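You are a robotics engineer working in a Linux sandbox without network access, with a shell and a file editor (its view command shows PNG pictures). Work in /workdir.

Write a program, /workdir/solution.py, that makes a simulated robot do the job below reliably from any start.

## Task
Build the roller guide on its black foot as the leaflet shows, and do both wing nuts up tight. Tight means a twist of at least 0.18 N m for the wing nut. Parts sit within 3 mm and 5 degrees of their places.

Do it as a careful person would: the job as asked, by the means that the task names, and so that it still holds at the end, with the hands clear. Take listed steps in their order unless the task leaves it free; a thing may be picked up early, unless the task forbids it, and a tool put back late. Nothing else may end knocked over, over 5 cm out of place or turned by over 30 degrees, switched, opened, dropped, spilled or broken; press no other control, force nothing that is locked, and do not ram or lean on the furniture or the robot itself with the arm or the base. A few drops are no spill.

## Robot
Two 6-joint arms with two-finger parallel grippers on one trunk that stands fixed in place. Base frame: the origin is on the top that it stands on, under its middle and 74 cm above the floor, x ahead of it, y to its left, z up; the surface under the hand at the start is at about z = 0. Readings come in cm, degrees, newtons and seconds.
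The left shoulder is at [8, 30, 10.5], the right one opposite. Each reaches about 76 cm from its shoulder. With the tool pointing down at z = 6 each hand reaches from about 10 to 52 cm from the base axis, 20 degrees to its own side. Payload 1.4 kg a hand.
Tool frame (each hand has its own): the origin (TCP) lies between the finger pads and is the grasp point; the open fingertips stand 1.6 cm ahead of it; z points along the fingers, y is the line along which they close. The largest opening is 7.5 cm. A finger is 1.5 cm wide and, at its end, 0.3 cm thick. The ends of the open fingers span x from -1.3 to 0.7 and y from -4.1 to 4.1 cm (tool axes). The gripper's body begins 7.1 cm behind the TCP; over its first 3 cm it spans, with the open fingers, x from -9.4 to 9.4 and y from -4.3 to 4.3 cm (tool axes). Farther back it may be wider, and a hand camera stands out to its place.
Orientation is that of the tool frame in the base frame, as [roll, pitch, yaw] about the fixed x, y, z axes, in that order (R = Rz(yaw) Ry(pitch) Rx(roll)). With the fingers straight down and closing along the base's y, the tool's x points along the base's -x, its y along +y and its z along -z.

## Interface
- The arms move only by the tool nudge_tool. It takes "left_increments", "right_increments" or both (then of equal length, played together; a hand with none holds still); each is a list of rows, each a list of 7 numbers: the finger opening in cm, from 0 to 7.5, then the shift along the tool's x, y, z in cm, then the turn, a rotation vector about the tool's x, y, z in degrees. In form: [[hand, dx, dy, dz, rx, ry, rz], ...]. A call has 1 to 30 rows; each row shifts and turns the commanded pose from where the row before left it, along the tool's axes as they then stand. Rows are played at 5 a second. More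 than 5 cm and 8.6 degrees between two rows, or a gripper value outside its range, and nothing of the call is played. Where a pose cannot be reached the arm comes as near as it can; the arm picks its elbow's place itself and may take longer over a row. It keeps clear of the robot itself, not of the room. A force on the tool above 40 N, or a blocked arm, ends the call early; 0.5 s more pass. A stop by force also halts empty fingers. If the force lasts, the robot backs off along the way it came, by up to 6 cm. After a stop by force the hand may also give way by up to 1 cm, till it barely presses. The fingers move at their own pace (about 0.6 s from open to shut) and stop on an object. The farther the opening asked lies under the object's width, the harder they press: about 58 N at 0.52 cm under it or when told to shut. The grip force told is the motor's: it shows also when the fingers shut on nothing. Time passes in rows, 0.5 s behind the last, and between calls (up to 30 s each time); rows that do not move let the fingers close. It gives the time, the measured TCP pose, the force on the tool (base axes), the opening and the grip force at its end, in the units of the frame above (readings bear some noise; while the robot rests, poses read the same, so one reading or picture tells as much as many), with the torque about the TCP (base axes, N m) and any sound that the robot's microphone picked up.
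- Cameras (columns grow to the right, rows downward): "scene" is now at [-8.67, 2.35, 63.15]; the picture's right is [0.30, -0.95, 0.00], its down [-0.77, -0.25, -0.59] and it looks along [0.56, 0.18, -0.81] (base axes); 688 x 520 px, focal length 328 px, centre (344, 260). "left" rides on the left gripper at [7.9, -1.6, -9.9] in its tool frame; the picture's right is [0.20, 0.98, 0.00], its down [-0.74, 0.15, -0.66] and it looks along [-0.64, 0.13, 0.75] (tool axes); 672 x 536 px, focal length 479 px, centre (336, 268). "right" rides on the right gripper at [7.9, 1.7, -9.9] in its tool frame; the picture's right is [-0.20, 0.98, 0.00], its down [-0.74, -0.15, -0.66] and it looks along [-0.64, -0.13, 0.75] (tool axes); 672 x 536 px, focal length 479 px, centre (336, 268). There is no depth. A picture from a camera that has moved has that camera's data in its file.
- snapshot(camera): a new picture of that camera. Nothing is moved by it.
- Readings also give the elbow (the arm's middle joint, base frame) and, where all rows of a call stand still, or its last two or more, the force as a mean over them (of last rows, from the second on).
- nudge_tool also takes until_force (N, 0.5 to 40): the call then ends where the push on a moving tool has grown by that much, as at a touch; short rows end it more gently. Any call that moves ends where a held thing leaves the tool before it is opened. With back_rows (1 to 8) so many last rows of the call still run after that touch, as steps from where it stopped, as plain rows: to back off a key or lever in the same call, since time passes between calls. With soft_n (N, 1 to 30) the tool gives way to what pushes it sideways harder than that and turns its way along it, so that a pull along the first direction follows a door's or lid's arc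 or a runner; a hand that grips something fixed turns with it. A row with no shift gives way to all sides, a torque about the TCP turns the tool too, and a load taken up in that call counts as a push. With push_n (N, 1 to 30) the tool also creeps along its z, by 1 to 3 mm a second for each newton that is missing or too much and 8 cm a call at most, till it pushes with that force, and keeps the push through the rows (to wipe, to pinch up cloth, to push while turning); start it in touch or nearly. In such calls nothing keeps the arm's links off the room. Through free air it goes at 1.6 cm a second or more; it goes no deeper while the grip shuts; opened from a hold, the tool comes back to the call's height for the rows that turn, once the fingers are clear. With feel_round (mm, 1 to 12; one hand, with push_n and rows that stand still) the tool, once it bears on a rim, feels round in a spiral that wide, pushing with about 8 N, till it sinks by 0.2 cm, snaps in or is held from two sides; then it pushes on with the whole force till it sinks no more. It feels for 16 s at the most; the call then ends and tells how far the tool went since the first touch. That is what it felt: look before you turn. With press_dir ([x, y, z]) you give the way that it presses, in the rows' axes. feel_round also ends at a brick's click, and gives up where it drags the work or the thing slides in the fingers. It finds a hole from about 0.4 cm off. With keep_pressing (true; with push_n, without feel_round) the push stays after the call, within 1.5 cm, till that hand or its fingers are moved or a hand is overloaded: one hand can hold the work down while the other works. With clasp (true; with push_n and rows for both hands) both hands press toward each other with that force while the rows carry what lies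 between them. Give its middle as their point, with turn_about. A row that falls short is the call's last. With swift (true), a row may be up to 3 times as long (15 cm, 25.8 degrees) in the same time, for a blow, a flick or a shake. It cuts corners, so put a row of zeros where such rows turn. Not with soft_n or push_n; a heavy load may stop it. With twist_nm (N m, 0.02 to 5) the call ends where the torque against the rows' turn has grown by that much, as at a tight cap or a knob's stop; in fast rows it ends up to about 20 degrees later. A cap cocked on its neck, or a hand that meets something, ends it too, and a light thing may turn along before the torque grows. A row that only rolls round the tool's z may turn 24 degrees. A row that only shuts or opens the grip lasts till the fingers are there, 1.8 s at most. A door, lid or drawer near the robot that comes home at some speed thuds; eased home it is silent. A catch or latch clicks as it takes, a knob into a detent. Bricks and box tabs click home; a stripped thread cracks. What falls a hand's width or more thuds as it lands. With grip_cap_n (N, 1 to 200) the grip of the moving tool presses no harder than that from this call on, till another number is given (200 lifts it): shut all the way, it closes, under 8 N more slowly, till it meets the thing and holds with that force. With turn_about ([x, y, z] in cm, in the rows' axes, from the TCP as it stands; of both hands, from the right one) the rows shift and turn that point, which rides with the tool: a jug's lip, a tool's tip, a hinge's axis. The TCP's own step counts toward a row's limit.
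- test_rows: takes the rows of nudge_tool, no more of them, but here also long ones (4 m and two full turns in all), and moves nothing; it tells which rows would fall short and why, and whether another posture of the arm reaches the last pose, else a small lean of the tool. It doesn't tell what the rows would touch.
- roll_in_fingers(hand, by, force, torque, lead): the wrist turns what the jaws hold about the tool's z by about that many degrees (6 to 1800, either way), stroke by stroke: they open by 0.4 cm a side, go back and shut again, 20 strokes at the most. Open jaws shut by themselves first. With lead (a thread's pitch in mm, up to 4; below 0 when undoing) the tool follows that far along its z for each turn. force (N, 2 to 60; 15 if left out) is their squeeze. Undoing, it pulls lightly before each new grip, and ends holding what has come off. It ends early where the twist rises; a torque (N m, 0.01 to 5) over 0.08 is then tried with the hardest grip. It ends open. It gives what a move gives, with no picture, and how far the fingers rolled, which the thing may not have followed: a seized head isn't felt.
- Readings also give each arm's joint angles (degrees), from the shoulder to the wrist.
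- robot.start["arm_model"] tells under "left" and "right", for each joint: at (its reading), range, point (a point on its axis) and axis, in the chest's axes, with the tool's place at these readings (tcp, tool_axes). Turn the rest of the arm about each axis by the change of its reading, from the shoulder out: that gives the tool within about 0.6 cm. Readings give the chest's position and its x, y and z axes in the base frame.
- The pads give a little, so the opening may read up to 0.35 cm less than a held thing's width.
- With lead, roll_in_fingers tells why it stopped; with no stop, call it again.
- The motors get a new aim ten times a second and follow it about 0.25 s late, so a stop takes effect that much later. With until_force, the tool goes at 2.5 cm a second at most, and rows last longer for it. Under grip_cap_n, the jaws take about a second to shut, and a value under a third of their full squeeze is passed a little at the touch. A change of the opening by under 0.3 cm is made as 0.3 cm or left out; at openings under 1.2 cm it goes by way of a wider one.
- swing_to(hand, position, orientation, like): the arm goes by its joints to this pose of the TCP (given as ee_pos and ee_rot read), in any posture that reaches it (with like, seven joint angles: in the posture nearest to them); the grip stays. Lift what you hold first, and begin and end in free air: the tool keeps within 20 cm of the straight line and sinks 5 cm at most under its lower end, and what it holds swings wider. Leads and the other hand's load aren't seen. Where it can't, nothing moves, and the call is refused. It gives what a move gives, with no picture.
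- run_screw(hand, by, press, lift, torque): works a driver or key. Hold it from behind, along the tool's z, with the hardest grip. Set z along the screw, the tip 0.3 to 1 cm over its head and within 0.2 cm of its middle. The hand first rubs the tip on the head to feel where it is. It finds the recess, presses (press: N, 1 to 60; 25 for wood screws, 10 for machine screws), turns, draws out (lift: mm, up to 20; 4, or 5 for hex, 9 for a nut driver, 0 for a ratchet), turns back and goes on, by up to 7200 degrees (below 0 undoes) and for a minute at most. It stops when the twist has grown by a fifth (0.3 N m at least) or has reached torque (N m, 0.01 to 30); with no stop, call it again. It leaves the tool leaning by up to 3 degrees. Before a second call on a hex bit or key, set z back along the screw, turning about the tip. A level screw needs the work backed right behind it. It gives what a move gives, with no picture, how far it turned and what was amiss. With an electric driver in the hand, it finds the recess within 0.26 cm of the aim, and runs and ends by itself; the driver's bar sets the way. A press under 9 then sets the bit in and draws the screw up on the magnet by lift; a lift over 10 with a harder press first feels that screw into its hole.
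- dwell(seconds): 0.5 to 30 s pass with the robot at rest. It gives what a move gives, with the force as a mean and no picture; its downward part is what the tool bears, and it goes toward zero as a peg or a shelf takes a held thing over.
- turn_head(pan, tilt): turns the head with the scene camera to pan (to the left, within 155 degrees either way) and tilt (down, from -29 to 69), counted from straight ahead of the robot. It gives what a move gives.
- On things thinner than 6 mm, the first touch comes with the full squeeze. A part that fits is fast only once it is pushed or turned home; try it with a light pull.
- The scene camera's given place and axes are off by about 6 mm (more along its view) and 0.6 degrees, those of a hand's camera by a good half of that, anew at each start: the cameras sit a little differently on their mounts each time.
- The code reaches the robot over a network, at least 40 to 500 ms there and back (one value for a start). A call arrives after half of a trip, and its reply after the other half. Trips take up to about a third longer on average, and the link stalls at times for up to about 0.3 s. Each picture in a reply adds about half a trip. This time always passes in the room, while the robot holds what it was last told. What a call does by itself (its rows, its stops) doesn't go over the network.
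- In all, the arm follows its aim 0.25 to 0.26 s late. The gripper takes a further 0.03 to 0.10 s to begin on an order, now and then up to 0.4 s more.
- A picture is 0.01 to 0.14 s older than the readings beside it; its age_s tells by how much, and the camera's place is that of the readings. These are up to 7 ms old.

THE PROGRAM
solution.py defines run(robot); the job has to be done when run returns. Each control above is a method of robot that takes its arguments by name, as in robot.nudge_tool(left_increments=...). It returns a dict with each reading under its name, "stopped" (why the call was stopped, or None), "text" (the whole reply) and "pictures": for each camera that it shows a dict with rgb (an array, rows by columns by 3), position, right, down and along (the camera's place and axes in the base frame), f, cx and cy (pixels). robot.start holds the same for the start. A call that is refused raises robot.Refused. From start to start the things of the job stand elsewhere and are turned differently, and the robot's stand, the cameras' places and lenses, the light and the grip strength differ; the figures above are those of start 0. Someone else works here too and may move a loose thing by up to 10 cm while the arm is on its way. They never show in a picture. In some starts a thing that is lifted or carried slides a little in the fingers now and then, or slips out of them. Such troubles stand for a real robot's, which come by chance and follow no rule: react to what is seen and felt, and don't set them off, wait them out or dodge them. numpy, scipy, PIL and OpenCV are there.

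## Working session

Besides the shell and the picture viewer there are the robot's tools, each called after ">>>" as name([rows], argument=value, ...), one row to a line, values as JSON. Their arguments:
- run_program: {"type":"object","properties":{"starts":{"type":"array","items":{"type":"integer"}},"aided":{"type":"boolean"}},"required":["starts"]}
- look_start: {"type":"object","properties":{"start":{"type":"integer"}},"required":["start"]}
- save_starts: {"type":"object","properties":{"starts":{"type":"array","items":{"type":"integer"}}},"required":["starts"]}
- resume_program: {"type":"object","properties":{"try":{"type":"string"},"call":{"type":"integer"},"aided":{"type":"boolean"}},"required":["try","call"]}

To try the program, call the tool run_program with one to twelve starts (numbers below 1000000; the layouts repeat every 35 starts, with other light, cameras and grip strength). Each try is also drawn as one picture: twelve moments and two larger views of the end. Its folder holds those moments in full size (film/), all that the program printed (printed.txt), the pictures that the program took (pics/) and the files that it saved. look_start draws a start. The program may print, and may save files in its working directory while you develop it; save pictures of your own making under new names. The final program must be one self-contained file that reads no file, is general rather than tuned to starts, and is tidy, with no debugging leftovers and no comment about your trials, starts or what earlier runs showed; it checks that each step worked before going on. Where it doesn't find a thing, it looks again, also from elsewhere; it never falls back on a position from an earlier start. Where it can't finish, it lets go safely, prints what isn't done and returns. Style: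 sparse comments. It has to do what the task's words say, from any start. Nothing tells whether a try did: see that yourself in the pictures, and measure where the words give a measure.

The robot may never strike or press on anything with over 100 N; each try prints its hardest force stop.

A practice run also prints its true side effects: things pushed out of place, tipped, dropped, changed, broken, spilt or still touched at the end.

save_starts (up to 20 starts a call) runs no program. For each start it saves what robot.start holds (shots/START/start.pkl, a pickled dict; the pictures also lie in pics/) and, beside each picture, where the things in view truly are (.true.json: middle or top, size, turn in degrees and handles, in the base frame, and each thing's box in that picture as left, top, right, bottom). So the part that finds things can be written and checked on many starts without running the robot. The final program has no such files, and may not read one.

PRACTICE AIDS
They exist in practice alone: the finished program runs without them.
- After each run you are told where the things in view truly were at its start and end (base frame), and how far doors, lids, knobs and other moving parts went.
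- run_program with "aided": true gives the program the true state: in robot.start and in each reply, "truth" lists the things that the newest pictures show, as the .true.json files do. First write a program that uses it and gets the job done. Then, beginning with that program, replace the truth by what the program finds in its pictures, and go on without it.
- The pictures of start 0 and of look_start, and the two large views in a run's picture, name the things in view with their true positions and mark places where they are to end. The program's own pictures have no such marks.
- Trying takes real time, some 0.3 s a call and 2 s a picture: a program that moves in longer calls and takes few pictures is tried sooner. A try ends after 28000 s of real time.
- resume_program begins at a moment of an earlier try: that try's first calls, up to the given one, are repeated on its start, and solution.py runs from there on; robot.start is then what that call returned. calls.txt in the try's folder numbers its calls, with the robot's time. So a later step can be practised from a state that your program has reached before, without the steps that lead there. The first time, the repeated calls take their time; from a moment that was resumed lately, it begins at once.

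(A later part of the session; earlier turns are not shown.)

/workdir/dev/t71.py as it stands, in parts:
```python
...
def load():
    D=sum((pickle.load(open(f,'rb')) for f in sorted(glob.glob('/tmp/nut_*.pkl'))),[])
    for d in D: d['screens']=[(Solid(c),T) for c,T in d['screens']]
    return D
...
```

>>> run_program(starts=[12,29,1,7,8,16,18,19,20,22,23,24], aided=true)

```text
start 12: the program ran to its end; ended at 551 s after 219 calls; force stops 0; side effects: rg bush1 is still touched; picture: runs/036_start12/film.png
truly, at the start (base frame, cm): guide foot middle [29.7, 4.3, 3.4], turned 78.0 degrees; steel axle middle [53.0, 34.8, 3.1], turned -105.0 degrees; thrust washer middle [34.6, 37.8, 1.9], turned -88.0 degrees; bronze bush middle [9.8, 19.8, 1.4], turned 60.0 degrees; guide roller middle [40.9, 15.9, 1.3], turned -140.0 degrees; steel axle middle [51.8, 30.5, 3.1], turned -105.0 degrees; thrust washer middle [34.8, 32.8, 1.9], turned -88.0 degrees; bronze bush middle [21.5, 18.0, 1.4], turned 103.0 degrees; guide roller middle [24.9, -18.8, 1.3], turned -102.0 degrees; steel axle middle [50.7, 26.1, 3.1], turned -105.0 degrees; thrust washer middle [35.0, 27.9, 1.9], turned -88.0 degrees; bronze bush middle [52.8, -1.0, 1.4], turned 136.0 degrees; guide roller middle [15.2, -8.9, 1.3], turned 93.0 degrees; top rail middle [50.3, -21.7, 0.6], turned -83.0 degrees; spacer middle [27.0, -25.2, 1.6], turned 17.0 degrees; spacer middle [28.2, -36.3, 1.6], turned 166.0 degrees
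truly, at the end (base frame, cm): guide foot middle [29.7, 4.3, 3.4], turned 78.0 degrees; steel axle middle [30.4, 7.9, 3.1], turned 156.0 degrees; thrust washer middle [30.4, 7.8, 1.8], turned 159.0 degrees; bronze bush middle [9.9, 19.8, 1.6], turned 60.0 degrees; guide roller middle [40.9, 15.9, 1.3], turned -140.0 degrees; steel axle middle [29.7, 4.3, 3.1], turned -146.0 degrees; thrust washer middle [29.7, 4.3, 1.8], turned 168.0 degrees; guide roller middle [24.9, -18.8, 1.3], turned -102.0 degrees; steel axle middle [29.0, 0.8, 3.1], turned -130.0 degrees; thrust washer middle [28.9, 0.8, 1.8], turned -31.0 degrees; bronze bush middle [52.8, -1.0, 1.4], turned 136.0 degrees; guide roller middle [15.2, -8.9, 1.3], turned 93.0 degrees; top rail middle [50.3, -21.7, 0.6], turned -83.0 degrees; spacer middle [27.0, -25.2, 1.6], turned 17.0 degrees; spacer middle [28.2, -36.3, 1.6], turned 166.0 degrees; wing nut middle [48.3, 10.6, 0.9], turned -88.0 degrees
Gave up: the left arm was stopped: left hand out of reach, approached as far as the arm can
Gave up: the left arm was stopped: left hand out of reach, approached as far as the arm can
Not done: fit a bush, fit a bush, fit a bush, fit a roller, fit a roller, fit a roller, fit a spacer, fit a spacer, fit a rail, fit a nut, fit a nut
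219  551 cpu 207.39

start 29: the program ran to its end; ended at 1317 s after 602 calls; force stops 0; side effects: none; picture: runs/036_start29/film.png
truly, at the start (base frame, cm): guide foot middle [30.4, 6.2, 3.4], turned -157.0 degrees; steel axle middle [45.0, 36.5, 3.1], turned -91.0 degrees; thrust washer middle [27.8, 30.4, 1.9], turned -96.0 degrees; bronze bush middle [40.1, 21.7, 1.4], turned -178.0 degrees; guide roller middle [29.2, -31.5, 1.3], turned 132.0 degrees; steel axle middle [44.9, 32.0, 3.1], turned -91.0 degrees; thrust washer middle [27.3, 25.4, 1.9], turned -96.0 degrees; bronze bush middle [43.1, 7.8, 1.4], turned 13.0 degrees; guide roller middle [40.5, -32.8, 1.3], turned 24.0 degrees; steel axle middle [44.8, 27.5, 3.1], turned -91.0 degrees; thrust washer middle [26.7, 20.4, 1.9], turned -96.0 degrees; bronze bush middle [9.0, 14.9, 1.4], turned 22.0 degrees; top rail middle [46.7, -8.0, 0.6], turned -108.0 degrees; spacer middle [25.0, -4.2, 1.6], turned 11.0 degrees; spacer middle [39.0, -13.0, 1.6], turned 139.0 degrees; wing nut middle [12.8, -6.6, 0.9], turned -131.0 degrees
truly, at the end (base frame, cm): guide foot middle [30.3, 6.3, 3.4], turned -156.0 degrees; top rail middle [30.3, 6.3, 5.4], turned -156.0 degrees; spacer middle [24.6, 3.8, 3.2], turned -153.0 degrees; wing nut middle [36.0, 8.9, 6.8], turned -8.0 degrees
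Gave up: no way to take the nut
Not done: fit a nut, make sure that a nut is tight
602 1317 cpu 235.47

start 1: the program ran to its end; ended at 487 s after 228 calls; force stops 0; side effects: rg bush3 is still touched; picture: runs/036_start1/film.png
truly, at the start (base frame, cm): guide foot middle [33.6, 28.8, 3.4], turned -69.0 degrees; steel axle middle [49.3, 51.9, 3.1], turned -83.0 degrees; thrust washer middle [32.8, 54.1, 1.9], turned -91.0 degrees; bronze bush middle [48.1, 23.5, 1.4], turned 39.0 degrees; guide roller middle [25.9, -7.0, 1.3], turned -50.0 degrees; steel axle middle [49.8, 47.4, 3.1], turned -83.0 degrees; thrust washer middle [32.7, 49.1, 1.9], turned -91.0 degrees; bronze bush middle [24.7, 56.0, 1.4], turned -134.0 degrees; guide roller middle [24.2, 9.9, 1.3], turned 67.0 degrees; steel axle middle [50.3, 43.0, 3.1], turned -83.0 degrees; thrust washer middle [32.6, 44.1, 1.9], turned -91.0 degrees; guide roller middle [44.1, 18.6, 1.3], turned -80.0 degrees; top rail middle [55.9, -3.3, 0.6], turned -5.0 degrees; spacer middle [28.0, 14.4, 1.6], turned 13.0 degrees; spacer middle [40.9, 6.6, 1.6], turned -78.0 degrees; wing nut middle [20.7, -13.8, 0.9], turned -164.0 degrees
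truly, at the end (base frame, cm): guide roller middle [25.9, -7.0, 1.3], turned -50.0 degrees; guide roller middle [24.2, 9.9, 1.3], turned 67.0 degrees; bronze bush middle [10.3, 38.8, 2.1], turned -68.0 degrees; spacer middle [28.0, 14.4, 1.6], turned 13.0 degrees; wing nut middle [20.7, -13.8, 0.9], turned -164.0 degrees; spacer board middle [35.5, 4.0, 0.9], turned -90.0 degrees
Gave up: the left arm was stopped: left hand out of reach, approached as far as the arm can
Gave up: the left arm was stopped: left hand out of reach, approached as far as the arm can
Not done: fit a bush, fit a roller, fit a roller, fit a roller, fit a spacer, fit a spacer, fit a rail, fit a nut, fit a nut
228  487 cpu 152.14

start 7: the program ran to its end; ended at 1466 s after 753 calls; force stops 0; side effects: none; picture: runs/036_start7/film.png
truly, at the start (base frame, cm): guide foot middle [31.6, 19.8, 3.4], turned 92.0 degrees; steel axle middle [43.9, 38.2, 3.1], turned -79.0 degrees; bronze bush middle [35.2, 5.6, 1.4], turned 169.0 degrees; guide roller middle [21.1, 17.1, 1.3], turned 74.0 degrees; steel axle middle [44.8, 33.8, 3.1], turned -79.0 degrees; guide roller middle [16.7, -13.4, 1.3], turned -79.0 degrees; steel axle middle [45.7, 29.3, 3.1], turned -79.0 degrees; thrust washer middle [21.1, 34.1, 1.9], turned -93.0 degrees; bronze bush middle [30.3, 2.3, 1.4], turned -120.0 degrees; guide roller middle [21.8, -20.3, 1.3], turned -59.0 degrees; top rail middle [51.6, -16.6, 0.6], turned 128.0 degrees; spacer middle [28.7, -20.1, 1.6], turned 95.0 degrees; spacer middle [43.0, 2.2, 1.6], turned -134.0 degrees; wing nut middle [9.8, 0.9, 0.9], turned -7.0 degrees; wing nut middle [19.3, 4.4, 0.9], turned 133.0 degrees; axle stand middle [44.8, 33.8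, 1.1], turned -79.0 degrees
truly, at the end (base frame, cm): guide foot middle [32.0, 19.8, 3.4], turned 82.0 degrees; steel axle middle [32.0, 19.8, 3.1], turned -130.0 degrees; guide roller middle [31.5, 16.2, 3.2], turned 21.0 degrees; steel axle middle [32.5, 23.3, 3.1], turned -173.0 degrees; guide roller middle [32.0, 19.8, 3.2], turned -102.0 degrees; guide roller middle [32.4, 23.3, 3.2], turned -83.0 degrees; top rail middle [32.0, 19.8, 5.4], turned -98.0 degrees; spacer middle [32.9, 26.0, 3.2], turned 103.0 degrees; spacer middle [31.2, 13.5, 3.2], turned -141.0 degrees; wing nut middle [32.9, 26.0, 6.8], turned 32.0 degrees; wing nut middle [31.1, 13.5, 6.8], turned 174.0 degrees; bush board middle [24.4, 39.0, 1.0], turned -94.0 degrees
The guide is built and both nuts are tight.
753 1466 cpu 111.02

start 8: the program ran to its end; ended at 1460 s after 688 calls; force stops 0; side effects: none; picture: runs/036_start8/film.png
truly, at the start (base frame, cm): guide foot middle [39.9, 23.2, 3.4], turned 167.0 degrees; steel axle middle [42.0, 51.5, 3.1], turned -71.0 degrees; thrust washer middle [25.9, 50.0, 1.9], turned -112.0 degrees; bronze bush middle [33.4, 61.6, 1.4], turned -84.0 degrees; guide roller middle [28.1, 3.6, 1.3], turned -52.0 degrees; steel axle middle [43.5, 47.3, 3.1], turned -71.0 degrees; thrust washer middle [24.0, 45.4, 1.9], turned -112.0 degrees; bronze bush middle [42.6, 36.2, 1.4], turned -65.0 degrees; guide roller middle [18.3, 12.2, 1.3], turned 83.0 degrees; steel axle middle [44.9, 43.0, 3.1], turned -71.0 degrees; thrust washer middle [22.2, 40.7, 1.9], turned -112.0 degrees; bronze bush middle [29.0, 59.5, 1.4], turned -18.0 degrees; guide roller middle [27.6, -11.7, 1.3], turned 46.0 degrees; top rail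 middle [39.5, 10.8, 0.6], turned 11.0 degrees; spacer middle [22.2, 28.6, 1.6], turned -52.0 degrees; spacer middle [20.2, -11.0, 1.6], turned 130.0 degrees
truly, at the end (base frame, cm): guide foot middle [39.3, 22.4, 3.4], turned 159.0 degrees; steel axle middle [36.0, 23.7, 3.1], turned -110.0 degrees; guide roller middle [39.3, 22.4, 3.2], turned -14.0 degrees; guide roller middle [42.7, 21.1, 3.2], turned 114.0 degrees; guide roller middle [36.0, 23.7, 3.2], turned 86.0 degrees; top rail middle [39.4, 22.4, 5.4], turned -21.0 degrees; spacer middle [33.4, 24.7, 3.2], turned -160.0 degrees; wing nut middle [45.2, 20.2, 6.8], turned -51.0 degrees; wing nut middle [33.4, 24.7, 6.8], turned 10.0 degrees; bush board middle [26.8, 44.3, 1.0], turned -112.0 degrees
The guide is built and both nuts are tight.
688 1460 cpu 98.39

start 16: the program ran to its end; ended at 1305 s after 674 calls; force stops 0; side effects: none; picture: runs/036_start16/film.png
truly, at the start (base frame, cm): guide foot middle [21.3, 6.9, 3.4], turned 86.0 degrees; steel axle middle [44.9, 35.6, 3.1], turned -99.0 degrees; bronze bush middle [41.2, 6.7, 1.4], turned -149.0 degrees; guide roller middle [40.8, 13.4, 1.3], turned 133.0 degrees; steel axle middle [44.2, 31.1, 3.1], turned -99.0 degrees; thrust washer middle [28.6, 38.3, 1.9], turned -103.0 degrees; bronze bush middle [37.0, 18.7, 1.4], turned 137.0 degrees; guide roller middle [42.4, -0.7, 1.3], turned -133.0 degrees; steel axle middle [43.5, 26.7, 3.1], turned -99.0 degrees; thrust washer middle [27.4, 33.4, 1.9], turned -103.0 degrees; bronze bush middle [32.1, 25.3, 1.4], turned -69.0 degrees; guide roller middle [54.0, -14.1, 1.3], turned 141.0 degrees; top rail middle [41.9, -33.1, 0.6], turned 80.0 degrees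; spacer middle [29.8, 0.3, 1.6], turned -37.0 degrees; spacer middle [18.2, -11.0, 1.6], turned 177.0 degrees; wing nut middle [30.5, 5.2, 0.9], turned 90.0 degrees
truly, at the end (base frame, cm): guide foot middle [21.0, 7.5, 3.4], turned 87.0 degrees; steel axle middle [21.2, 11.1, 3.1], turned 178.0 degrees; guide roller middle [20.8, 3.9, 3.2], turned 79.0 degrees; steel axle middle [21.0, 7.5, 3.1], turned -138.0 degrees; guide roller middle [21.0, 7.5, 3.2], turned -179.0 degrees; steel axle middle [20.8, 3.9, 3.1], turned 177.0 degrees; guide roller middle [21.2, 11.1, 3.2], turned 111.0 degrees; top rail middle [21.0, 7.5, 5.4], turned 87.0 degrees; spacer middle [21.4, 13.8, 3.2], turned -164.0 degrees; wing nut middle [20.7, 1.2, 6.8], turned 157.0 degrees; wing nut middle [21.3, 13.8, 6.8], turned 162.0 degrees
The guide is built and both nuts are tight.
674 1305 cpu 88.31

start 18: the program ran to its end; ended at 1045 s after 512 calls; force stops 0; side effects: none; picture: runs/036_start18/film.png
truly, at the start (base frame, cm): guide foot middle [24.5, 12.1, 3.4], turned 100.0 degrees; steel axle middle [45.5, 48.4, 3.1], turned -81.0 degrees; bronze bush middle [25.0, 55.0, 1.4], turned 58.0 degrees; guide roller middle [23.1, -27.8, 1.3], turned 154.0 degrees; steel axle middle [46.2, 43.9, 3.1], turned -81.0 degrees; thrust washer middle [28.0, 40.7, 1.9], turned -91.0 degrees; bronze bush middle [32.2, 25.5, 1.4], turned 121.0 degrees; guide roller middle [28.5, -16.8, 1.3], turned 67.0 degrees; thrust washer middle [27.9, 35.7, 1.9], turned -91.0 degrees; bronze bush middle [42.0, 32.7, 1.4], turned -21.0 degrees; guide roller middle [43.2, -9.4, 1.3], turned -153.0 degrees; top rail middle [41.0, 21.9, 0.6], turned -88.0 degrees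; spacer middle [48.1, 14.0, 1.6], turned 47.0 degrees; spacer middle [42.0, -27.0, 1.6], turned 174.0 degrees; wing nut middle [36.1, -14.2, 0.9], turned -138.0 degrees; wing nut middle [35.3, 9.1, 0.9], turned 26.0 degrees
truly, at the end (base frame, cm): guide foot middle [24.6, 12.3, 3.4], turned 99.0 degrees; steel axle middle [24.1, 15.9, 3.1], turned -170.0 degrees; bronze bush middle [24.6, 12.3, 3.3], turned -53.0 degrees; guide roller middle [24.1, 15.9, 3.2], turned 163.0 degrees; steel axle middle [25.2, 8.8, 3.1], turned -171.0 degrees; bronze bush middle [25.2, 8.8, 3.3], turned 54.0 degrees; guide roller middle [25.2, 8.8, 3.2], turned 61.0 degrees; steel axle middle [24.6, 12.3, 3.1], turned -126.0 degrees; bronze bush middle [24.1, 15.9, 3.3], turned -67.0 degrees; guide roller middle [24.6, 12.4, 3.2], turned -170.0 degrees; top rail middle [41.0, 21.9, 0.6], turned -88.0 degrees; spacer middle [25.7, 6.1, 3.2], turned 10.0 degrees; spacer middle [23.9, 19.4, 3.2], turned -155.0 degrees; wing nut middle [36.1, -14.2, 0.9], turned -138.0 degrees; wing nut middle [35.3, 9.1, 0.9], turned 26.0 degrees
Gave up: no spacer where one was expected
Not done: fit a spacer, fit a rail, fit a nut, fit a nut
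512 1045 cpu 182.98

start 19: the program ran to its end; ended at 1386 s after 711 calls; force stops 0; side effects: none; picture: runs/036_start19/film.png
truly, at the start (base frame, cm): guide foot middle [28.3, 19.3, 3.4], turned -169.0 degrees; bronze bush middle [45.4, 15.9, 1.4], turned -123.0 degrees; guide roller middle [16.0, 9.8, 1.3], turned -40.0 degrees; thrust washer middle [28.6, 39.5, 1.9], turned -89.0 degrees; guide roller middle [31.3, -1.2, 1.3], turned -23.0 degrees; steel axle middle [43.4, 33.2, 3.1], turned -124.0 degrees; thrust washer middle [28.7, 34.5, 1.9], turned -89.0 degrees; bronze bush middle [31.0, 9.0, 1.4], turned 135.0 degrees; guide roller middle [18.6, -8.6, 1.3], turned -138.0 degrees; top rail middle [32.9, -25.3, 0.6], turned -128.0 degrees; spacer middle [49.7, 19.6, 1.6], turned 106.0 degrees; spacer middle [48.8, -3.4, 1.6], turned 26.0 degrees; wing nut middle [39.1, 1.6, 0.9], turned 65.0 degrees; wing nut middle [30.0, -6.4, 0.9], turned 7.0 degrees; axle stand middle [45.9, 36.9, 1.1], turned -124.0 degrees; bush board middle [31.6, 39.5, 1.0], turned -89.0 degrees
truly, at the end (base frame, cm): guide foot middle [27.8, 19.5, 3.4], turned -169.0 degrees; guide roller middle [31.4, 20.2, 3.2], turned 30.0 degrees; guide roller middle [27.9, 19.5, 3.2], turned 33.0 degrees; guide roller middle [24.3, 18.9, 3.2], turned -50.0 degrees; top rail middle [27.8, 19.6, 5.4], turned -170.0 degrees; spacer middle [21.6, 18.4, 3.2], turned 41.0 degrees; wing nut middle [34.0, 20.7, 6.8], turned 19.0 degrees; wing nut middle [21.6, 18.4, 6.8], turned 179.0 degrees
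The guide is built and both nuts are tight.
711 1386 cpu 94.70

start 20: the program ran to its end; ended at 1390 s after 670 calls; force stops 0; side effects: none; picture: runs/036_start20/film.png
truly, at the start (base frame, cm): guide foot middle [22.7, 11.0, 3.4], turned 172.0 degrees; steel axle middle [47.7, 44.8, 3.1], turned -101.0 degrees; bronze bush middle [17.5, 22.2, 1.4], turned -170.0 degrees; guide roller middle [35.2, -28.5, 1.3], turned -84.0 degrees; steel axle middle [46.8, 40.3, 3.1], turned -101.0 degrees; bronze bush middle [32.6, 35.4, 1.4], turned 55.0 degrees; guide roller middle [21.4, -4.1, 1.3], turned 75.0 degrees; steel axle middle [45.9, 35.9, 3.1], turned -101.0 degrees; thrust washer middle [18.2, 29.1, 1.9], turned -84.0 degrees; bronze bush middle [28.0, 22.4, 1.4], turned 50.0 degrees; guide roller middle [17.6, -11.6, 1.3], turned -164.0 degrees; top rail middle [48.3, -1.8, 0.6], turned -102.0 degrees; spacer middle [33.0, 2.3, 1.6], turned -75.0 degrees; spacer middle [29.7, -5.3, 1.6], turned -158.0 degrees; wing nut middle [45.6, 25.8, 0.9], turned 22.0 degrees; wing nut middle [45.3, 13.8, 0.9], turned 113.0 degrees
truly, at the end (base frame, cm): guide foot middle [22.3, 9.0, 3.4], turned 158.0 degrees; guide roller middle [19.0, 10.3, 3.2], turned 75.0 degrees; guide roller middle [25.6, 7.7, 3.2], turned 113.0 degrees; guide roller middle [22.3, 9.1, 3.2], turned -111.0 degrees; top rail middle [22.3, 9.1, 5.4], turned 158.0 degrees; spacer middle [16.5, 11.4, 3.2], turned -179.0 degrees; wing nut middle [28.2, 6.7, 6.8], turned -16.0 degrees; wing nut middle [16.5, 11.4, 6.8], turned 144.0 degrees; bush board middle [20.6, 34.4, 1.0], turned -84.0 degrees
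The guide is built and both nuts are tight.
670 1390 cpu 92.31

start 22: the program ran to its end; ended at 1307 s after 680 calls; force stops 0; side effects: none; picture: runs/036_start22/film.png
truly, at the start (base frame, cm): guide foot middle [23.9, 13.9, 3.4], turned -8.0 degrees; steel axle middle [47.7, 34.7, 3.1], turned -90.0 degrees; thrust washer middle [31.2, 38.7, 1.9], turned -89.0 degrees; bronze bush middle [43.5, 3.7, 1.4], turned 51.0 degrees; guide roller middle [42.4, 15.5, 1.3], turned 162.0 degrees; steel axle middle [47.7, 30.2, 3.1], turned -90.0 degrees; thrust washer middle [31.2, 33.7, 1.9], turned -89.0 degrees; guide roller middle [29.2, -8.0, 1.3], turned 124.0 degrees; steel axle middle [47.7, 25.7, 3.1], turned -90.0 degrees; thrust washer middle [31.3, 28.7, 1.9], turned -89.0 degrees; bronze bush middle [19.6, 25.4, 1.4], turned 17.0 degrees; guide roller middle [44.3, 8.5, 1.3], turned 114.0 degrees; top rail middle [36.5, -24.1, 0.6], turned -6.0 degrees; spacer middle [37.8, 22.7, 1.6], turned -57.0 degrees; spacer middle [18.1, -13.2, 1.6], turned 5.0 degrees; wing nut middle [52.0, -13.9, 0.9], turned -28.0 degrees
truly, at the end (base frame, cm): guide foot middle [23.6, 14.4, 3.4], turned -9.0 degrees; guide roller middle [27.1, 13.8, 3.2], turned 168.0 degrees; guide roller middle [20.0, 15.0, 3.2], turned 152.0 degrees; guide roller middle [23.6, 14.4, 3.2], turned 135.0 degrees; top rail middle [23.6, 14.4, 5.4], turned -9.0 degrees; spacer middle [17.4, 15.4, 3.2], turned 24.0 degrees; wing nut middle [17.4, 15.4, 6.8], turned 163.0 degrees; wing nut middle [29.8, 13.4, 6.8], turned -179.0 degrees
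The guide is built and both nuts are tight.
680 1307 cpu 113.19

start 23: the program ran to its end; ended at 893 s after 365 calls; force stops 0; side effects: none; picture: runs/036_start23/film.png
truly, at the start (base frame, cm): guide foot middle [31.7, 19.2, 3.4], turned 3.0 degrees; steel axle middle [45.7, 42.6, 3.1], turned -95.0 degrees; guide roller middle [32.8, -21.5, 1.3], turned -36.0 degrees; steel axle middle [45.3, 38.1, 3.1], turned -95.0 degrees; bronze bush middle [29.4, 30.3, 1.4], turned -77.0 degrees; guide roller middle [40.3, -28.4, 1.3], turned -145.0 degrees; steel axle middle [44.9, 33.6, 3.1], turned -95.0 degrees; thrust washer middle [30.1, 38.6, 1.9], turned -81.0 degrees; bronze bush middle [45.2, 25.5, 1.4], turned -143.0 degrees; guide roller middle [22.0, 6.3, 1.3], turned 113.0 degrees; top rail middle [43.0, -2.1, 0.6], turned 91.0 degrees; spacer middle [31.2, 4.6, 1.6], turned 14.0 degrees; spacer middle [19.0, 21.0, 1.6], turned 130.0 degrees; wing nut middle [53.7, -10.6, 0.9], turned -166.0 degrees; wing nut middle [26.0, -10.4, 0.9], turned -155.0 degrees; axle stand middle [45.3, 38.1, 1.1], turned -95.0 degrees
truly, at the end (base frame, cm): guide foot middle [31.6, 19.3, 3.4], turned -4.0 degrees; bronze bush middle [42.8, 49.1, 1.4], turned -63.0 degrees; guide roller middle [32.8, -21.5, 1.3], turned -36.0 degrees; guide roller middle [40.3, -28.4, 1.3], turned -145.0 degrees; guide roller middle [22.0, 6.3, 1.3], turned 113.0 degrees; top rail middle [43.0, -2.1, 0.6], turned 91.0 degrees; spacer middle [31.2, 4.6, 1.6], turned 14.0 degrees; wing nut middle [26.0, -10.4, 0.9], turned -155.0 degrees
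Gave up: no washer where one was expected
Not done: fit a washer, fit a washer, fit a bush, fit a bush, fit a bush, fit a roller, fit a roller, fit a roller, fit a spacer, fit a spacer, fit a rail, fit a nut, fit a nut
365  892 cpu 138.99

start 24: the program ran to its end; ended at 1808 s after 741 calls; force stops 0; side effects: none; picture: runs/036_start24/film.png
truly, at the start (base frame, cm): guide foot middle [34.3, 20.2, 3.4], turned 100.0 degrees; steel axle middle [47.7, 44.3, 3.1], turned -99.0 degrees; thrust washer middle [18.0, 54.5, 1.9], turned -114.0 degrees; bronze bush middle [43.2, 26.1, 1.4], turned 42.0 degrees; guide roller middle [15.8, 10.8, 1.3], turned -103.0 degrees; steel axle middle [47.0, 39.8, 3.1], turned -99.0 degrees; thrust washer middle [16.0, 49.9, 1.9], turned -114.0 degrees; bronze bush middle [39.7, 41.0, 1.4], turned -87.0 degrees; guide roller middle [17.8, -4.3, 1.3], turned -132.0 degrees; steel axle middle [46.3, 35.4, 3.1], turned -99.0 degrees; thrust washer middle [14.0, 45.4, 1.9], turned -114.0 degrees; bronze bush middle [50.4, 26.8, 1.4], turned -35.0 degrees; guide roller middle [27.2, 5.5, 1.3], turned -108.0 degrees; top rail middle [45.8, -4.9, 0.6], turned 93.0 degrees; spacer middle [37.2, -8.9, 1.6], turned 147.0 degrees; spacer middle [31.5, -14.6, 1.6], turned -106.0 degrees
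truly, at the end (base frame, cm): guide foot middle [34.2, 20.3, 3.4], turned 100.0 degrees; steel axle middle [33.6, 23.9, 3.1], turned 175.0 degrees; guide roller middle [34.8, 16.8, 3.2], turned -109.0 degrees; steel axle middle [34.2, 20.3, 3.1], turned -141.0 degrees; guide roller middle [33.6, 23.9, 3.2], turned -137.0 degrees; guide roller middle [34.2, 20.3, 3.2], turned -130.0 degrees; top rail middle [34.2, 20.3, 5.4], turned 100.0 degrees; spacer middle [33.2, 26.5, 3.2], turned -111.0 degrees; wing nut middle [33.1, 26.5, 6.8], turned -152.0 degrees; wing nut middle [35.3, 14.1, 6.8], turned 9.0 degrees; bush board middle [18.7, 48.7, 1.0], turned -114.0 degrees
The guide is built and both nuts are tight.
741 1807 cpu 222.19
```

```bash
cd /workdir; for s in 12 1 29 18 23 24 7 8 16 19 20 22; do echo "== $s"; grep -h "SETBACK\|STOP\|route margin\|REFUSED" runs/036_start$s/say.txt | cut -c1-130 | head -24; done
```

```text
== 12
205  536 SETBACK the left arm was stopped: left hand out of reach, approached as far as the arm can
207  539 SETBACK the left arm was stopped: left hand out of reach, approached as far as the arm can
209  541 SETBACK the left arm was stopped: left hand out of reach, approached as far as the arm can
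211  543 SETBACK the left arm was stopped: left hand out of reach, approached as far as the arm can
213  545 SETBACK the left arm was stopped: left hand out of reach, approached as far as the arm can
215  547 SETBACK the left arm was stopped: left hand out of reach, approached as far as the arm can
217  549 SETBACK the left arm was stopped: left hand out of reach, approached as far as the arm can
== 1
190  349 SETBACK no bush was seen
216  477 SETBACK the left arm was stopped: left hand out of reach, approached as far as the arm can
218  479 SETBACK the left arm was stopped: left hand out of reach, approached as far as the arm can
220  481 SETBACK the left arm was stopped: left hand out of reach, approached as far as the arm can
222  482 SETBACK the left arm was stopped: left hand out of reach, approached as far as the arm can
224  484 SETBACK the left arm was stopped: left hand out of reach, approached as far as the arm can
226  486 SETBACK the left arm was stopped: left hand out of reach, approached as far as the arm can
== 29
524  985 SETBACK no nut was seen
557 1073 route margin -0.41
559 1104 SETBACK the right arm was stopped: right hand out of reach, approached as far as the arm can
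560 1104 SETBACK no nut where one was expected
569 1154 SETBACK no nut where one was expected
573 1166 SETBACK no nut where one was expected
578 1184 SETBACK no nut where one was expected
600 1251 SETBACK no way to take the nut
== 18
358  634 SETBACK the spacer is not at its seat
360  638 SETBACK no spacer where one was expected
362  642 SETBACK no spacer where one was expected
425  756 SETBACK the spacer is not at its seat
492  989 SETBACK the fingers did not close on the spacer
508 1027 SETBACK no spacer where one was expected
510 1033 SETBACK no spacer where one was expected
== 23
137  263 SETBACK the washer is not at its seat
162  314 SETBACK the washer is not at its seat
191  381 SETBACK the washer is not at its seat
217  432 SETBACK the washer is not at its seat
348  846 SETBACK no washer was seen
359  876 SETBACK no washer where one was expected
362  881 SETBACK no washer where one was expected
== 24
 28   97 SETBACK no axle where one was expected
111  278 SETBACK no washer was seen
195  484 SETBACK no bush where one was expected
241  598 SETBACK no roller where one was expected
300  752 SETBACK no spacer where one was expected
327  819 SETBACK no spacer where one was expected
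395  982 SETBACK no nut where one was expected
547 1348 SETBACK the fingers did not close on the nut
== 7
347  656 SETBACK the rail is not between the fingers
388  721 SETBACK the rail did not go on
414  754 SETBACK the rail did not go on
== 8
== 16
== 19
385  702 SETBACK the rail did not go on
== 20
== 22
145  264 route margin -0.79
184  340 SETBACK the bush could not be approached
```

```bash
cd /workdir; n=$(grep -n "SETBACK" runs/036_start12/say.txt | head -1 | cut -d: -f1); sed -n "$((n-32)),$((n+30))p" runs/036_start12/say.txt | grep -v " see " ; python - <<'EOF'
import pickle
L=pickle.load(open('/workdir/runs/036_start12/log.pkl','rb'))
for d in L[-24:]:
    k=[k for k in d if 'reach' in k]
    print(d['n'],d['call'],d.get('left_ee_pos'),d.get('left_ee_rot'),d.get('left_width'),[ (x,d[x]) for x in k], d.get('refused'), len(d['kw'].get('left_increments',[])))
print(L[-1]['text'])
EOF
```

```text
167  354    aim [ 1.677 -0.88 ]
168  356    aim [-0.666  0.045]
169  359    aim [-0.694  0.491]
170  361    aim [ 0.22  -1.311]
171  363    aim [0.833 0.021]
172  366 sunk [0. 0.] [ 1.   2.5 48.5 -0.9 -1.2] [-1.92  2.54 -0.21]
174  368    miss [ 0.7  1.4 42.1 -0.7 -0.4]
177  372 TRUE washer [3.57 0.04 1.8 ] tilt 0 yaw 159.0 foot [29.7, 4.3] 78.00
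177  372 plan bush [ 9.704 19.262  1.4  ] right cost 13.5 tilt 50 goal [29.166  0.599  3.999]
196  450    rival 0 True 0.88 against 0.88
196  450    rival 0 True 0.88 against 0.88
196  450 replan left cost 26.8 tilt 20 goal [28.864  0.825  3.997]
201  500 replan left cost 19.0 tilt 20 goal [29.285  0.55   3.999]
203  534 at grasp [1.633 0.325 1.944]
204  536 shut 1.29 [0.34 0.2  0.64]
205  536 SETBACK the left arm was stopped: left hand out of reach, approached as far as the arm can
207  539 SETBACK the left arm was stopped: left hand out of reach, approached as far as the arm can
209  541 SETBACK the left arm was stopped: left hand out of reach, approached as far as the arm can
211  543 SETBACK the left arm was stopped: left hand out of reach, approached as far as the arm can
213  545 SETBACK the left arm was stopped: left hand out of reach, approached as far as the arm can
215  547 SETBACK the left arm was stopped: left hand out of reach, approached as far as the arm can
217  549 SETBACK the left arm was stopped: left hand out of reach, approached as far as the arm can
219  551 cpu 207.39
196 snapshot None None None [] None 0
197 nudge_tool [-8.62, 61.31, 21.05] [-179.7, 20.6, -65.1] 3.73 [] None 0
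198 nudge_tool [-8.63, 61.32, 21.05] [-179.7, 20.6, -65.1] 3.73 [] None 0
199 nudge_tool [26.88, 37.61, 15.61] [-175.9, 6.1, -149.8] 7.5 [] None 16
200 nudge_tool [9.67, 19.72, 7.98] [180.0, -21.9, 136.0] 7.5 [] None 16
201 snapshot None None None [] None 0
202 nudge_tool [10.12, 19.89, 2.87] [179.7, -22.1, 151.3] 7.5 [] None 10
203 snapshot None None None [] None 0
204 nudge_tool [10.1, 19.89, 2.87] [179.8, -22.2, 151.2] 1.29 [] None 1
205 nudge_tool [10.12, 19.92, 2.92] [179.7, -22.2, 151.3] 1.29 [('left hand out of reach, approached as far as the arm can', "row 1 (row 1: the arm would meet the robot's body; short by 0.6 cm and 0.0 degrees)")] None 7
206 swing_to [10.1, 19.9, 2.91] [179.7, -22.2, 151.2] 1.29 [] None 0
207 nudge_tool [10.1, 19.9, 2.92] [179.7, -22.2, 151.2] 1.29 [('left hand out of reach, approached as far as the arm can', "row 1 (row 1: the arm would meet the robot's body; short by 0.7 cm and 0.0 degrees)")] None 9
208 swing_to [10.1, 19.89, 2.91] [179.7, -22.2, 151.2] 1.29 [] None 0
209 nudge_tool [10.1, 19.89, 2.91] [179.7, -22.2, 151.2] 1.29 [('left hand out of reach, approached as far as the arm can', "row 1 (row 1: the arm would meet the robot's body; short by 0.9 cm and 1.0 degrees)")] None 9
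210 swing_to [10.1, 19.89, 2.91] [179.7, -22.2, 151.2] 1.29 [] None 0
211 nudge_tool [10.13, 19.88, 2.96] [179.7, -22.2, 151.3] 1.29 [('left hand out of reach, approached as far as the arm can', "row 1 (row 1: the arm would meet the robot's body; short by 0.6 cm and 0.0 degrees)")] None 9
212 swing_to [10.12, 19.87, 2.94] [179.7, -22.2, 151.2] 1.29 [] None 0
213 nudge_tool [10.16, 19.85, 3.06] [179.8, -22.1, 151.3] 1.29 [('left hand out of reach, approached as far as the arm can', "row 1 (row 1: the arm would meet the robot's body; short by 0.5 cm and 0.0 degrees)")] None 9
214 swing_to [10.14, 19.84, 3.04] [179.8, -22.1, 151.3] 1.29 [] None 0
215 nudge_tool [10.17, 19.86, 3.1] [179.7, -22.2, 151.3] 1.29 [('left hand out of reach, approached as far as the arm can', "row 1 (row 1: the arm would meet the robot's body; short by 0.6 cm and 0.0 degrees)")] None 9
216 swing_to [10.15, 19.84, 3.08] [179.8, -22.2, 151.3] 1.29 [] None 0
217 nudge_tool [10.15, 19.84, 3.09] [179.8, -22.2, 151.3] 1.29 [('left hand out of reach, approached as far as the arm can', "row 1 (row 1: the arm would meet the robot's body; short by 0.9 cm and 1.0 degrees)")] None 9
218 swing_to [10.15, 19.84, 3.08] [179.8, -22.1, 151.3] 1.29 [] None 0
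219 nudge_tool [10.15, 19.85, 3.1] [179.7, -22.2, 151.3] 1.29 [('left hand out of reach, approached as far as the arm can', "row 1 (row 1: the arm would meet the robot's body; short by 0.7 cm and 0.0 degrees)")] None 9
time: 551.0
left_ee_pos: [10.15, 19.85, 3.1]
left_ee_rot: [179.7, -22.2, 151.3]
left_contact_force: [-1.8, 2.1, -1.6]
left_wrist_torque: [-0.03, -0.02, -0.01]
left_width: 1.29
left_grasp_force: 56.9
left_joint angles: [49.0, -1.6, 0.0, 136.8, 65.9, 82.7, 18.9]
left_elbow: [6.82, 29.09, 36.9]
left hand out of reach, approached as far as the arm can: row 1 (row 1: the arm would meet the robot's body; short by 0.7 cm and 0.0 degrees)
right_ee_pos: [-8.69, -61.49, 21.18]
right_ee_rot: [179.8, 20.7, 65.2]
right_contact_force: [0.6, 1.0, -0.8]
right_wrist_torque: [0.01, -0.03, 0.04]
right_width: 7.5
right_grasp_force: 0.1
right_joint angles: [-115.1, 10.3, 0.0, 73.3, 75.8, 89.7, -0.3]
right_elbow: [3.2, -36.09, 36.49]
left joints allow a turn about the tool's z of: [10.0, 0.0]
chest position: [0.01, -0.01, 10.5]
chest axes: [[1.0, 0.0, 0.0], [0.0, 1.0, 0.0], [0.0, 0.0, 1.0]]
head pan, tilt: [-44.9, 54.9]
```

```bash
cd /workdir; n=$(grep -n "SETBACK" runs/036_start1/say.txt | head -1 | cut -d: -f1); sed -n "$((n)),$((n+60))p" runs/036_start1/say.txt | grep -v " see " | cut -c1-200; python - <<'EOF'
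import pickle
L=pickle.load(open('/workdir/runs/036_start1/log.pkl','rb'))
for d in L[-20:]:
    k=[k for k in d if 'reach' in k]
    print(d['n'],d['call'],d.get('left_ee_pos'),d.get('left_ee_rot'),d.get('left_width'),[ d[x] for x in k], d.get('refused'), len(d['kw'].get('left_increments',[])))
EOF
```

```text
190  349 SETBACK no bush was seen
200  367 survey lea(64,25)3.0 foo(33,28)3.0 bus(34,25)3.0 bus(33,29)3.0 was(32,32)3.0 was(34,25)3.0 was(33,28)3.0 axl(34,25)3.0 axl(32,32)3.0 axl(33,28)3.0 sta(49,47)0.7 boa(35,49)0.5 tra(35,4)1.0 spa
202  382 spotted spacer [31.857 22.186  2.25 ] 0.65
202  382    rival 0 False 0.32 against 0.46
202  382    rival 1.60 False 0.46 against 0.46
202  382    rival 0 True 0.43 against 0.46
202  382    rival 1.60 True 0.11 against 0.46
202  382    rival 0 False 0.30 against 0.46
202  382    rival 1.60 False 0.46 against 0.46
204  386 spotted roller [43.72  18.262  1.3  ] 0.87
204  386    rival 0 True 0.76 against 0.76
204  386    rival 0 True 0.76 against 0.76
204  386 spotted axle [28.609 34.334  2.   ] 0.60
204  386    rival 0 False 0.00 against 0.45
204  386    rival 1.60 False 0.14 against 0.45
204  386    rival 0 False 0.00 against 0.45
204  386    rival 1.60 False 0.44 against 0.45
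206  391 spotted spacer [37.011 26.671  3.2  ] 0.57
206  391    rival 0 True 0.38 against 0.26
206  391    rival 1.60 True 0.29 against 0.26
206  391    rival 0 True 0.37 against 0.26
206  391    rival 1.60 True 0.30 against 0.26
206  391 spotted axle [29.598 27.626  2.   ] 0.64
206  391    rival 0 False 0.39 against 0.52
206  391    rival 1.60 False 0.52 against 0.52
206  391    rival 0 False 0.38 against 0.52
206  391    rival 1.60 False 0.51 against 0.52
208  399 spotted rail [31.715 25.649  0.6  ] 0.68
208  399    rival 0 True 0.39 against 0.00
208  399    rival 1.60 True 0.32 against 0.00
208  399    rival 0 True 0.50 against 0.00
208  399    rival 1.60 True 0.36 against 0.00
208  399 spotted nut [28.245 35.281  2.44 ] 0.58
208  399    rival 0 True 0.00 against 0.21
208  399    rival 1.60 True 0.21 against 0.21
210  405 spotted bush [ 9.595 38.163  1.4  ] 0.88
210  405 spotted nut [12.798 35.997  0.84 ] 0.72
210  405    rival 0 True 0.25 against 0.37
210  405 plan bush [ 9.606 38.25   1.4  ] left cost 21.6 tilt 35 goal [31.659 31.793  3.997]
212  442    rival 0 True 0.73 against 0.72
212  442    rival 0 True 0.73 against 0.72
212  442 spotted nut [17.165 42.548  0.534] 0.68
212  442    rival 0 False 0.20 against 0.21
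212  442    rival 0 True 0.25 against 0.21
212  442    rival 0 False 0.21 against 0.21
209 nudge_tool [15.18, 40.89, 11.43] [178.4, 1.6, -78.3] 7.49 [] None 12
210 snapshot None None None [] None 0
211 nudge_tool [10.95, 39.71, 7.67] [-179.2, -36.1, -154.8] 7.49 [] None 28
212 snapshot None None None [] None 0
213 nudge_tool [10.49, 39.52, 2.64] [-179.4, -36.3, -154.6] 7.49 [] None 10
214 snapshot None None None [] None 0
215 nudge_tool [10.42, 39.48, 2.64] [-179.4, -36.4, -154.4] 1.26 [] None 1
216 nudge_tool [10.53, 39.49, 3.26] [-179.5, -36.3, -154.5] 1.26 ["row 2 (row 2: the arm would meet the robot's body; short by 1.1 cm and 0.0 degrees)"] None 7
217 swing_to [10.52, 39.5, 3.24] [-179.4, -36.3, -154.5] 1.26 [] None 0
218 nudge_tool [10.5, 39.53, 3.3] [-179.4, -36.4, -154.4] 1.26 ["row 1 (row 1: the arm would meet the robot's body; short by 0.6 cm and 0.0 degrees)"] None 9
219 swing_to [10.53, 39.51, 3.27] [-179.4, -36.3, -154.5] 1.26 [] None 0
220 nudge_tool [10.5, 39.53, 3.29] [-179.4, -36.3, -154.4] 1.26 ["row 1 (row 1: the arm would meet the robot's body; short by 0.7 cm and 0.0 degrees)"] None 9
221 swing_to [10.52, 39.52, 3.28] [-179.4, -36.3, -154.4] 1.26 [] None 0
222 nudge_tool [10.52, 39.51, 3.29] [-179.4, -36.3, -154.4] 1.26 ["row 1 (row 1: the arm would meet the robot's body; short by 0.7 cm and 0.0 degrees)"] None 9
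223 swing_to [10.52, 39.51, 3.28] [-179.4, -36.3, -154.5] 1.26 [] None 0
224 nudge_tool [10.52, 39.51, 3.29] [-179.4, -36.3, -154.5] 1.26 ["row 1 (row 1: the arm would meet the robot's body; short by 0.7 cm and 0.0 degrees)"] None 9
225 swing_to [10.52, 39.51, 3.28] [-179.4, -36.3, -154.5] 1.26 [] None 0
226 nudge_tool [10.54, 39.5, 3.29] [-179.4, -36.3, -154.5] 1.26 ["row 1 (row 1: the arm would meet the robot's body; short by 0.7 cm and 0.0 degrees)"] None 9
227 swing_to [10.53, 39.51, 3.28] [-179.4, -36.3, -154.5] 1.26 [] None 0
228 nudge_tool [10.52, 39.48, 3.34] [-179.4, -36.4, -154.5] 1.26 ["row 1 (row 1: the arm would meet the robot's body; short by 0.5 cm and 0.0 degrees)"] None 9
```

```bash
cd /workdir; n=$(grep -n "SETBACK" runs/036_start18/say.txt | head -1 | cut -d: -f1); sed -n "$((n-34)),$((n+22))p" runs/036_start18/say.txt | cut -c1-170; echo ......; n=$(grep -n "SETBACK" runs/036_start23/say.txt | head -1 | cut -d: -f1); sed -n "$((n-50)),$((n+12))p" runs/036_start23/say.txt | cut -c1-170
```

```text
332  592 replan right cost 0.7 tilt 20 goal [23.471 17.399  5.055]
334  595    see spacer 0.94/296/2.4 [ 0.8  1.2  0.   0.1  0.  -0. ] DRIFT 0.25
334  595 at grasp [ 2.587 -2.008  0.996]
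336  598    see spacer 0.93/297/1.6 [ 0.5 -0.2  0.   0.   0.   0. ] 
336  598 at grasp [-0.788  0.665  0.21 ]
337  599 shut 1.16 [-0.35 -0.12  1.08]
339  601    see spacer 0.99/143/0.6 [-0.  -0.1  0.3 -0.3  0.3  0. ] 
339  601 in hand [-0.819 -0.316  0.198 -0.238  0.248  0.   ]
341  607    see spacer 0.94/143/0.7 [-0.1 -0.   0.1 -0.1  0.2 -0. ] 
341  607    see foot 0.77/748/6.5 [ 10.5 -10.1   0.2   0.1  -0.1  -0.7] DRIFT 0.25
341  607    miss [-10.   14.3  83.2   0.3  -0.2]
343  609    see spacer 0.93/143/0.5 [-0.  -0.   0.  -0.1  0.1 -0. ] 
343  609    see foot 0.80/703/2.3 [ 0.3 -0.1  0.  -0.   0.   0.1] 
343  609    miss [-0.4  0.9 76.4 -1.1  0.5]
343  609    aim [0.923 1.12 ]
344  612    aim [-0.308 -1.363]
345  613    aim [1.292 1.114]
346  615    aim [-0.046  0.335]
347  618 sunk [0. 0.] [-0.9  0.8 61.2  0.1 -0.3] [-0.2   0.05  1.26]
349  620    see spacer 0.80/143/0.5 [ 0.   0.  -0.  -0.   0.1 -0. ] 
349  620    see foot 0.62/633/3.7 [ 2.1  3.6 -0.   0.2 -0.1  0.1] DRIFT 0.25
349  620    miss [-2.8 -2.5 41.1  0.8 -0.3]
352  623    see foot 0.82/509/2.5 [-3.5 -4.9  0.2  0.  -0.   0.2] DRIFT 0.25
352  623    see spacer 0.83/206/3.1 [-0.4  2.3  9.7  0.9  0.3  0. ] DRIFT 0.05
352  623 TRUE spacer [ 7.13 -0.45  3.2 ] tilt 0 yaw -129.0 foot [24.5, 12.1] 100.00
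354  626    see foot 0.62/653/3.0 [ 2.4  7.3 -0.2  0.1  0.   0.2] DRIFT 0.25
354  626    see spacer 0.81/125/3.8 [ 0.2 -1.9 -0.4  1.5 -1.   0. ] DRIFT 0.05
354  626 TRUE spacer [ 7.13 -0.45  3.2 ] tilt 0 yaw -129.0 foot [24.5, 12.1] 100.00
356  630    see foot 0.69/569/3.4 [-0.4  0.1  0.1 -0.   0.1 -0.1] 
356  630    see spacer 0.86/120/0.8 [-0.  -0.4 -4.  -2.1  0.1  0. ] DRIFT 0.05
356  630 TRUE spacer [ 7.13 -0.45  3.2 ] tilt 0 yaw -129.0 foot [24.5, 12.1] 100.00
358  634    see foot 0.52/582/4.4 [ 7.5  7.7 -0.3  0.  -0.1  0.3] DRIFT 0.25
358  634    see spacer 0.74/84/1.3 [ 8.5 -4.6 -0.  -0.  -1.2  0. ] DRIFT 0.80
358  634 TRUE spacer [ 7.13 -0.45  3.2 ] tilt 0 yaw -129.0 foot [24.5, 12.1] 100.00
358  634 SETBACK the spacer is not at its seat
358  634 plan spacer [35.801 -4.269  2.4  ] right cost 1.4 tilt 20 goal [22.777 19.176  5.098]
360  638    see tray 0.84/514/5.9 [ 0.8  2.5  0.   0.1 -0.   0.5] 
360  638    see foot 0.94/347/4.3 [-11.6   1.3   0.1   0.   -0.1  -0.6] DRIFT 0.25
360  638    see nut 0.80/258/0.5 [ 2.4  3.4  0.   0.  -0.   1.3] 
360  638    see spacer 0.28/136/0.4 [0. 0. 0. 0. 0. 0.] 
360  638    see spacer 0.14/237/0.9 [0. 0. 0. 0. 0. 0.] 
360  638 SETBACK no spacer where one was expected
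360  638 plan spacer [35.524 -9.202  2.403] right cost 1.4 tilt 20 goal [23.098 17.989  5.117]
362  642    see tray 0.64/904/4.2 [-1.8  3.4  0.1  0.2 -0.2  0.4] DRIFT 0.25
362  642    see spacer 0.17/237/1.9 [0. 0. 0. 0. 0. 0.] 
362  642 SETBACK no spacer where one was expected
362  642 plan spacer [23.843 18.364  3.821] right cost 3.2 tilt 20 goal [23.084 17.951  5.116]
364  650    see foot 0.64/548/4.2 [ 7.7 -6.4 -0.   0.1 -0.1 -0.3] DRIFT 0.25
364  650    see spacer 0.78/131/2.6 [-3.7  5.   0.3  0.4  0.8  0. ] DRIFT 0.25
364  650 replan right cost 2.3 tilt 20 goal [23.605 18.804  5.131]
368  658    see spacer 0.64/94/1.4 [ 3.  -1.2  0.1  0.2 -0.2  0.1] DRIFT 0.25
368  658 at grasp [ 0.062  3.049 -1.959]
372  664    see spacer 0.80/105/1.1 [ 2.1  1.3 -0.   0.2 -0.1  0.1] DRIFT 0.25
372  664 at grasp [ 3.005  0.835 -0.237]
373  666 shut 1.16 [-2.27 -5.57 -0.04]
375  668    see spacer 0.72/101/2.9 [-2.8 -3.6  0.3 -7.5  6.8 -0.1] DRIFT 0.10
375  668 in hand [-0.725 -1.537  1.216 -7.29   6.589 -0.108]
......
104  200    see axle 0.86/102/0.4 [ 0.  -0.   0.  -0.1 -0.   0. ] 
104  200    miss [ 0.6  1.7 70.9  2.1 -0.7]
104  200    aim [2.019 1.258]
105  203    aim [-0.71   0.744]
106  205    aim [0.401 0.32 ]
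107  208 sunk [0. 0.] [ 2.5 -0.6 49.4 -1.3  1.1] [-2.33  0.63  0.26]
109  210    see washer 0.97/146/0.9 [-0.2  0.4  0.4 -5.1 -1.3 -0.1] DRIFT 0.10
109  210    see foot 0.87/1145/2.0 [-0.3  0.1  0.   0.   0.  -0. ] 
109  210    see axle 0.72/115/0.5 [-0.  -0.  -0.  -0.2 -0.1 -0. ] 
109  210    miss [ 0.6 -0.  41.2 -5.7  0.5]
112  213    see foot 0.88/914/2.0 [ 0.3  0.2  0.  -0.  -0.  -0.1] 
112  213    see washer 0.85/163/1.9 [-0.4  1.   0.1 -0.  -0.1 -0. ] 
112  213 TRUE washer [-3.6   0.09  1.8 ] tilt 0 yaw -94.0 foot [31.7, 19.2] 3.00
112  213 plan washer [27.754 43.967  1.85 ] left cost 2.0 tilt 0 goal [29.858 19.369  4.407]
114  219    see board 0.89/1380/4.1 [-0.1 -0.1 -0.  -0.   0.  -0.1] 
114  219    see washer 0.86/199/3.2 [ 0.4 -0.2  0.2 -0.  -0.   0. ] 
114  219 replan left cost 1.9 tilt 0 goal [29.848 19.401  4.408]
116  224    see washer 0.91/241/0.8 [ 1.2  0.9 -0.  -0.1 -0.1 -0. ] DRIFT 0.25
116  224 at grasp [1.51  1.013 0.579]
117  225 shut 2.23 [-0.67 -0.25  2.04]
119  227    see washer 0.94/178/2.0 [ 0.5 -1.5  0.9  1.7  0.5 -0. ] 
119  227 in hand [-0.006  0.255  1.996  1.836  0.58  -0.006]
121  232    see washer 0.83/179/0.5 [ 0.2 -0.5  0.2 -0.   0.  -0. ] DRIFT 0.10
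121  232    see foot 0.93/1050/3.0 [ 0.4  0.6  0.   0.  -0.  -0.1] 
121  232    see axle 0.44/120/1.3 [0. 0. 0. 0. 0. 0.] 
121  232    miss [-1.  -1.6 78.  -0.1  0.1]
123  234    see washer 0.90/179/0.5 [ 0.  -0.   0.   0.3  0.1 -0. ] 
123  234    see foot 0.85/988/4.4 [-0.5 -0.6 -0.   0.  -0.   0.2] 
123  234    see axle 0.44/124/1.0 [0. 0. 0. 0. 0. 0.] 
123  234    miss [-0.3  1.2 76.8  3.1 -1.4]
123  234    aim [1.809 0.369]
124  237    aim [ 2.452 -0.391]
125  239    aim [0.454 0.345]
126  242 sunk [0. 0.] [ 4.5  1.5 52.2 -3.3  0.7] [ 0.46 -0.07  1.83]
128  244    see washer 0.91/148/0.6 [ 0.  -0.   0.1  0.   0.1  0. ] 
128  244    see foot 0.88/1224/2.5 [ 0.  -0.5  0.  -0.   0.  -0. ] 
128  244    see axle 0.40/105/2.0 [0. 0. 0. 0. 0. 0.] 
128  244    miss [ 1.7 -0.1 41.1 -0.4  0.2]
131  248    see foot 0.94/954/1.8 [ 0.2  0.1  0.  -0.  -0.  -0. ] 
131  248    see washer 0.97/124/4.8 [-13.3  35.6   0.1  -0.5  -0.3  -0. ] DRIFT 0.80
131  248 TRUE washer [-3.6   0.09  1.8 ] tilt 0 yaw -94.0 foot [31.7, 19.2] 3.00
133  251    see foot 0.90/1211/2.2 [ 0.2  0.2  0.  -0.   0.  -0.2] 
133  251    see washer 0.00/0/0.0 [0. 0. 0. 0. 0. 0.] 
133  251 TRUE washer [-3.6   0.09  1.8 ] tilt 0 yaw -94.0 foot [31.7, 19.2] 3.00
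135  256    see foot 0.82/1781/1.9 [-0.2  0.1  0.  -0.   0.  -0.1] 
135  256    see washer 0.00/0/0.0 [0. 0. 0. 0. 0. 0.] 
135  256 TRUE washer [-3.6   0.09  1.8 ] tilt 0 yaw -94.0 foot [31.7, 19.2] 3.00
137  263    see foot 0.87/1660/1.6 [ 0.1  0.1  0.  -0.   0.   0.1] 
137  263    see washer 0.00/0/0.0 [0. 0. 0. 0. 0. 0.] 
137  263 TRUE washer [-3.6   0.09  1.8 ] tilt 0 yaw -94.0 foot [31.7, 19.2] 3.00
137  263 SETBACK the washer is not at its seat
137  263 plan washer [26.943 48.928  1.864] left cost 2.1 tilt 0 goal [29.816 19.384  4.408]
140  273    see board 0.94/797/2.1 [ 0.1 -0.1 -0.  -0.   0.   0. ] 
140  273    see washer 0.95/202/0.5 [ 0.  0. -0. -0. -0.  0.] 
140  273 replan left cost 2.1 tilt 0 goal [29.807 19.395  4.409]
142  277    see washer 0.83/242/4.7 [-0.   0.1 -0.1  0.  -0.   0. ] 
142  277 at grasp [ 0.776  1.666 -0.433]
143  279 shut 2.21 [-0.49 -0.47  1.35]
145  281    see washer 0.98/175/1.1 [ 0.6 -0.4  1.1 -0.9 -1.9  0. ] DRIFT 0.10
145  281 in hand [-0.128 -0.174  0.857 -0.828 -1.728  0.007]
147  286    see washer 0.89/181/0.9 [ 0.5 -0.1  0.6 -0.4 -0.6 -0. ] 
147  286    see foot 0.89/1038/2.7 [ 0.1  0.5 -0.   0.  -0.  -0.1] 
147  286    see axle 0.10/128/0.3 [0. 0. 0. 0. 0. 0.] 
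```

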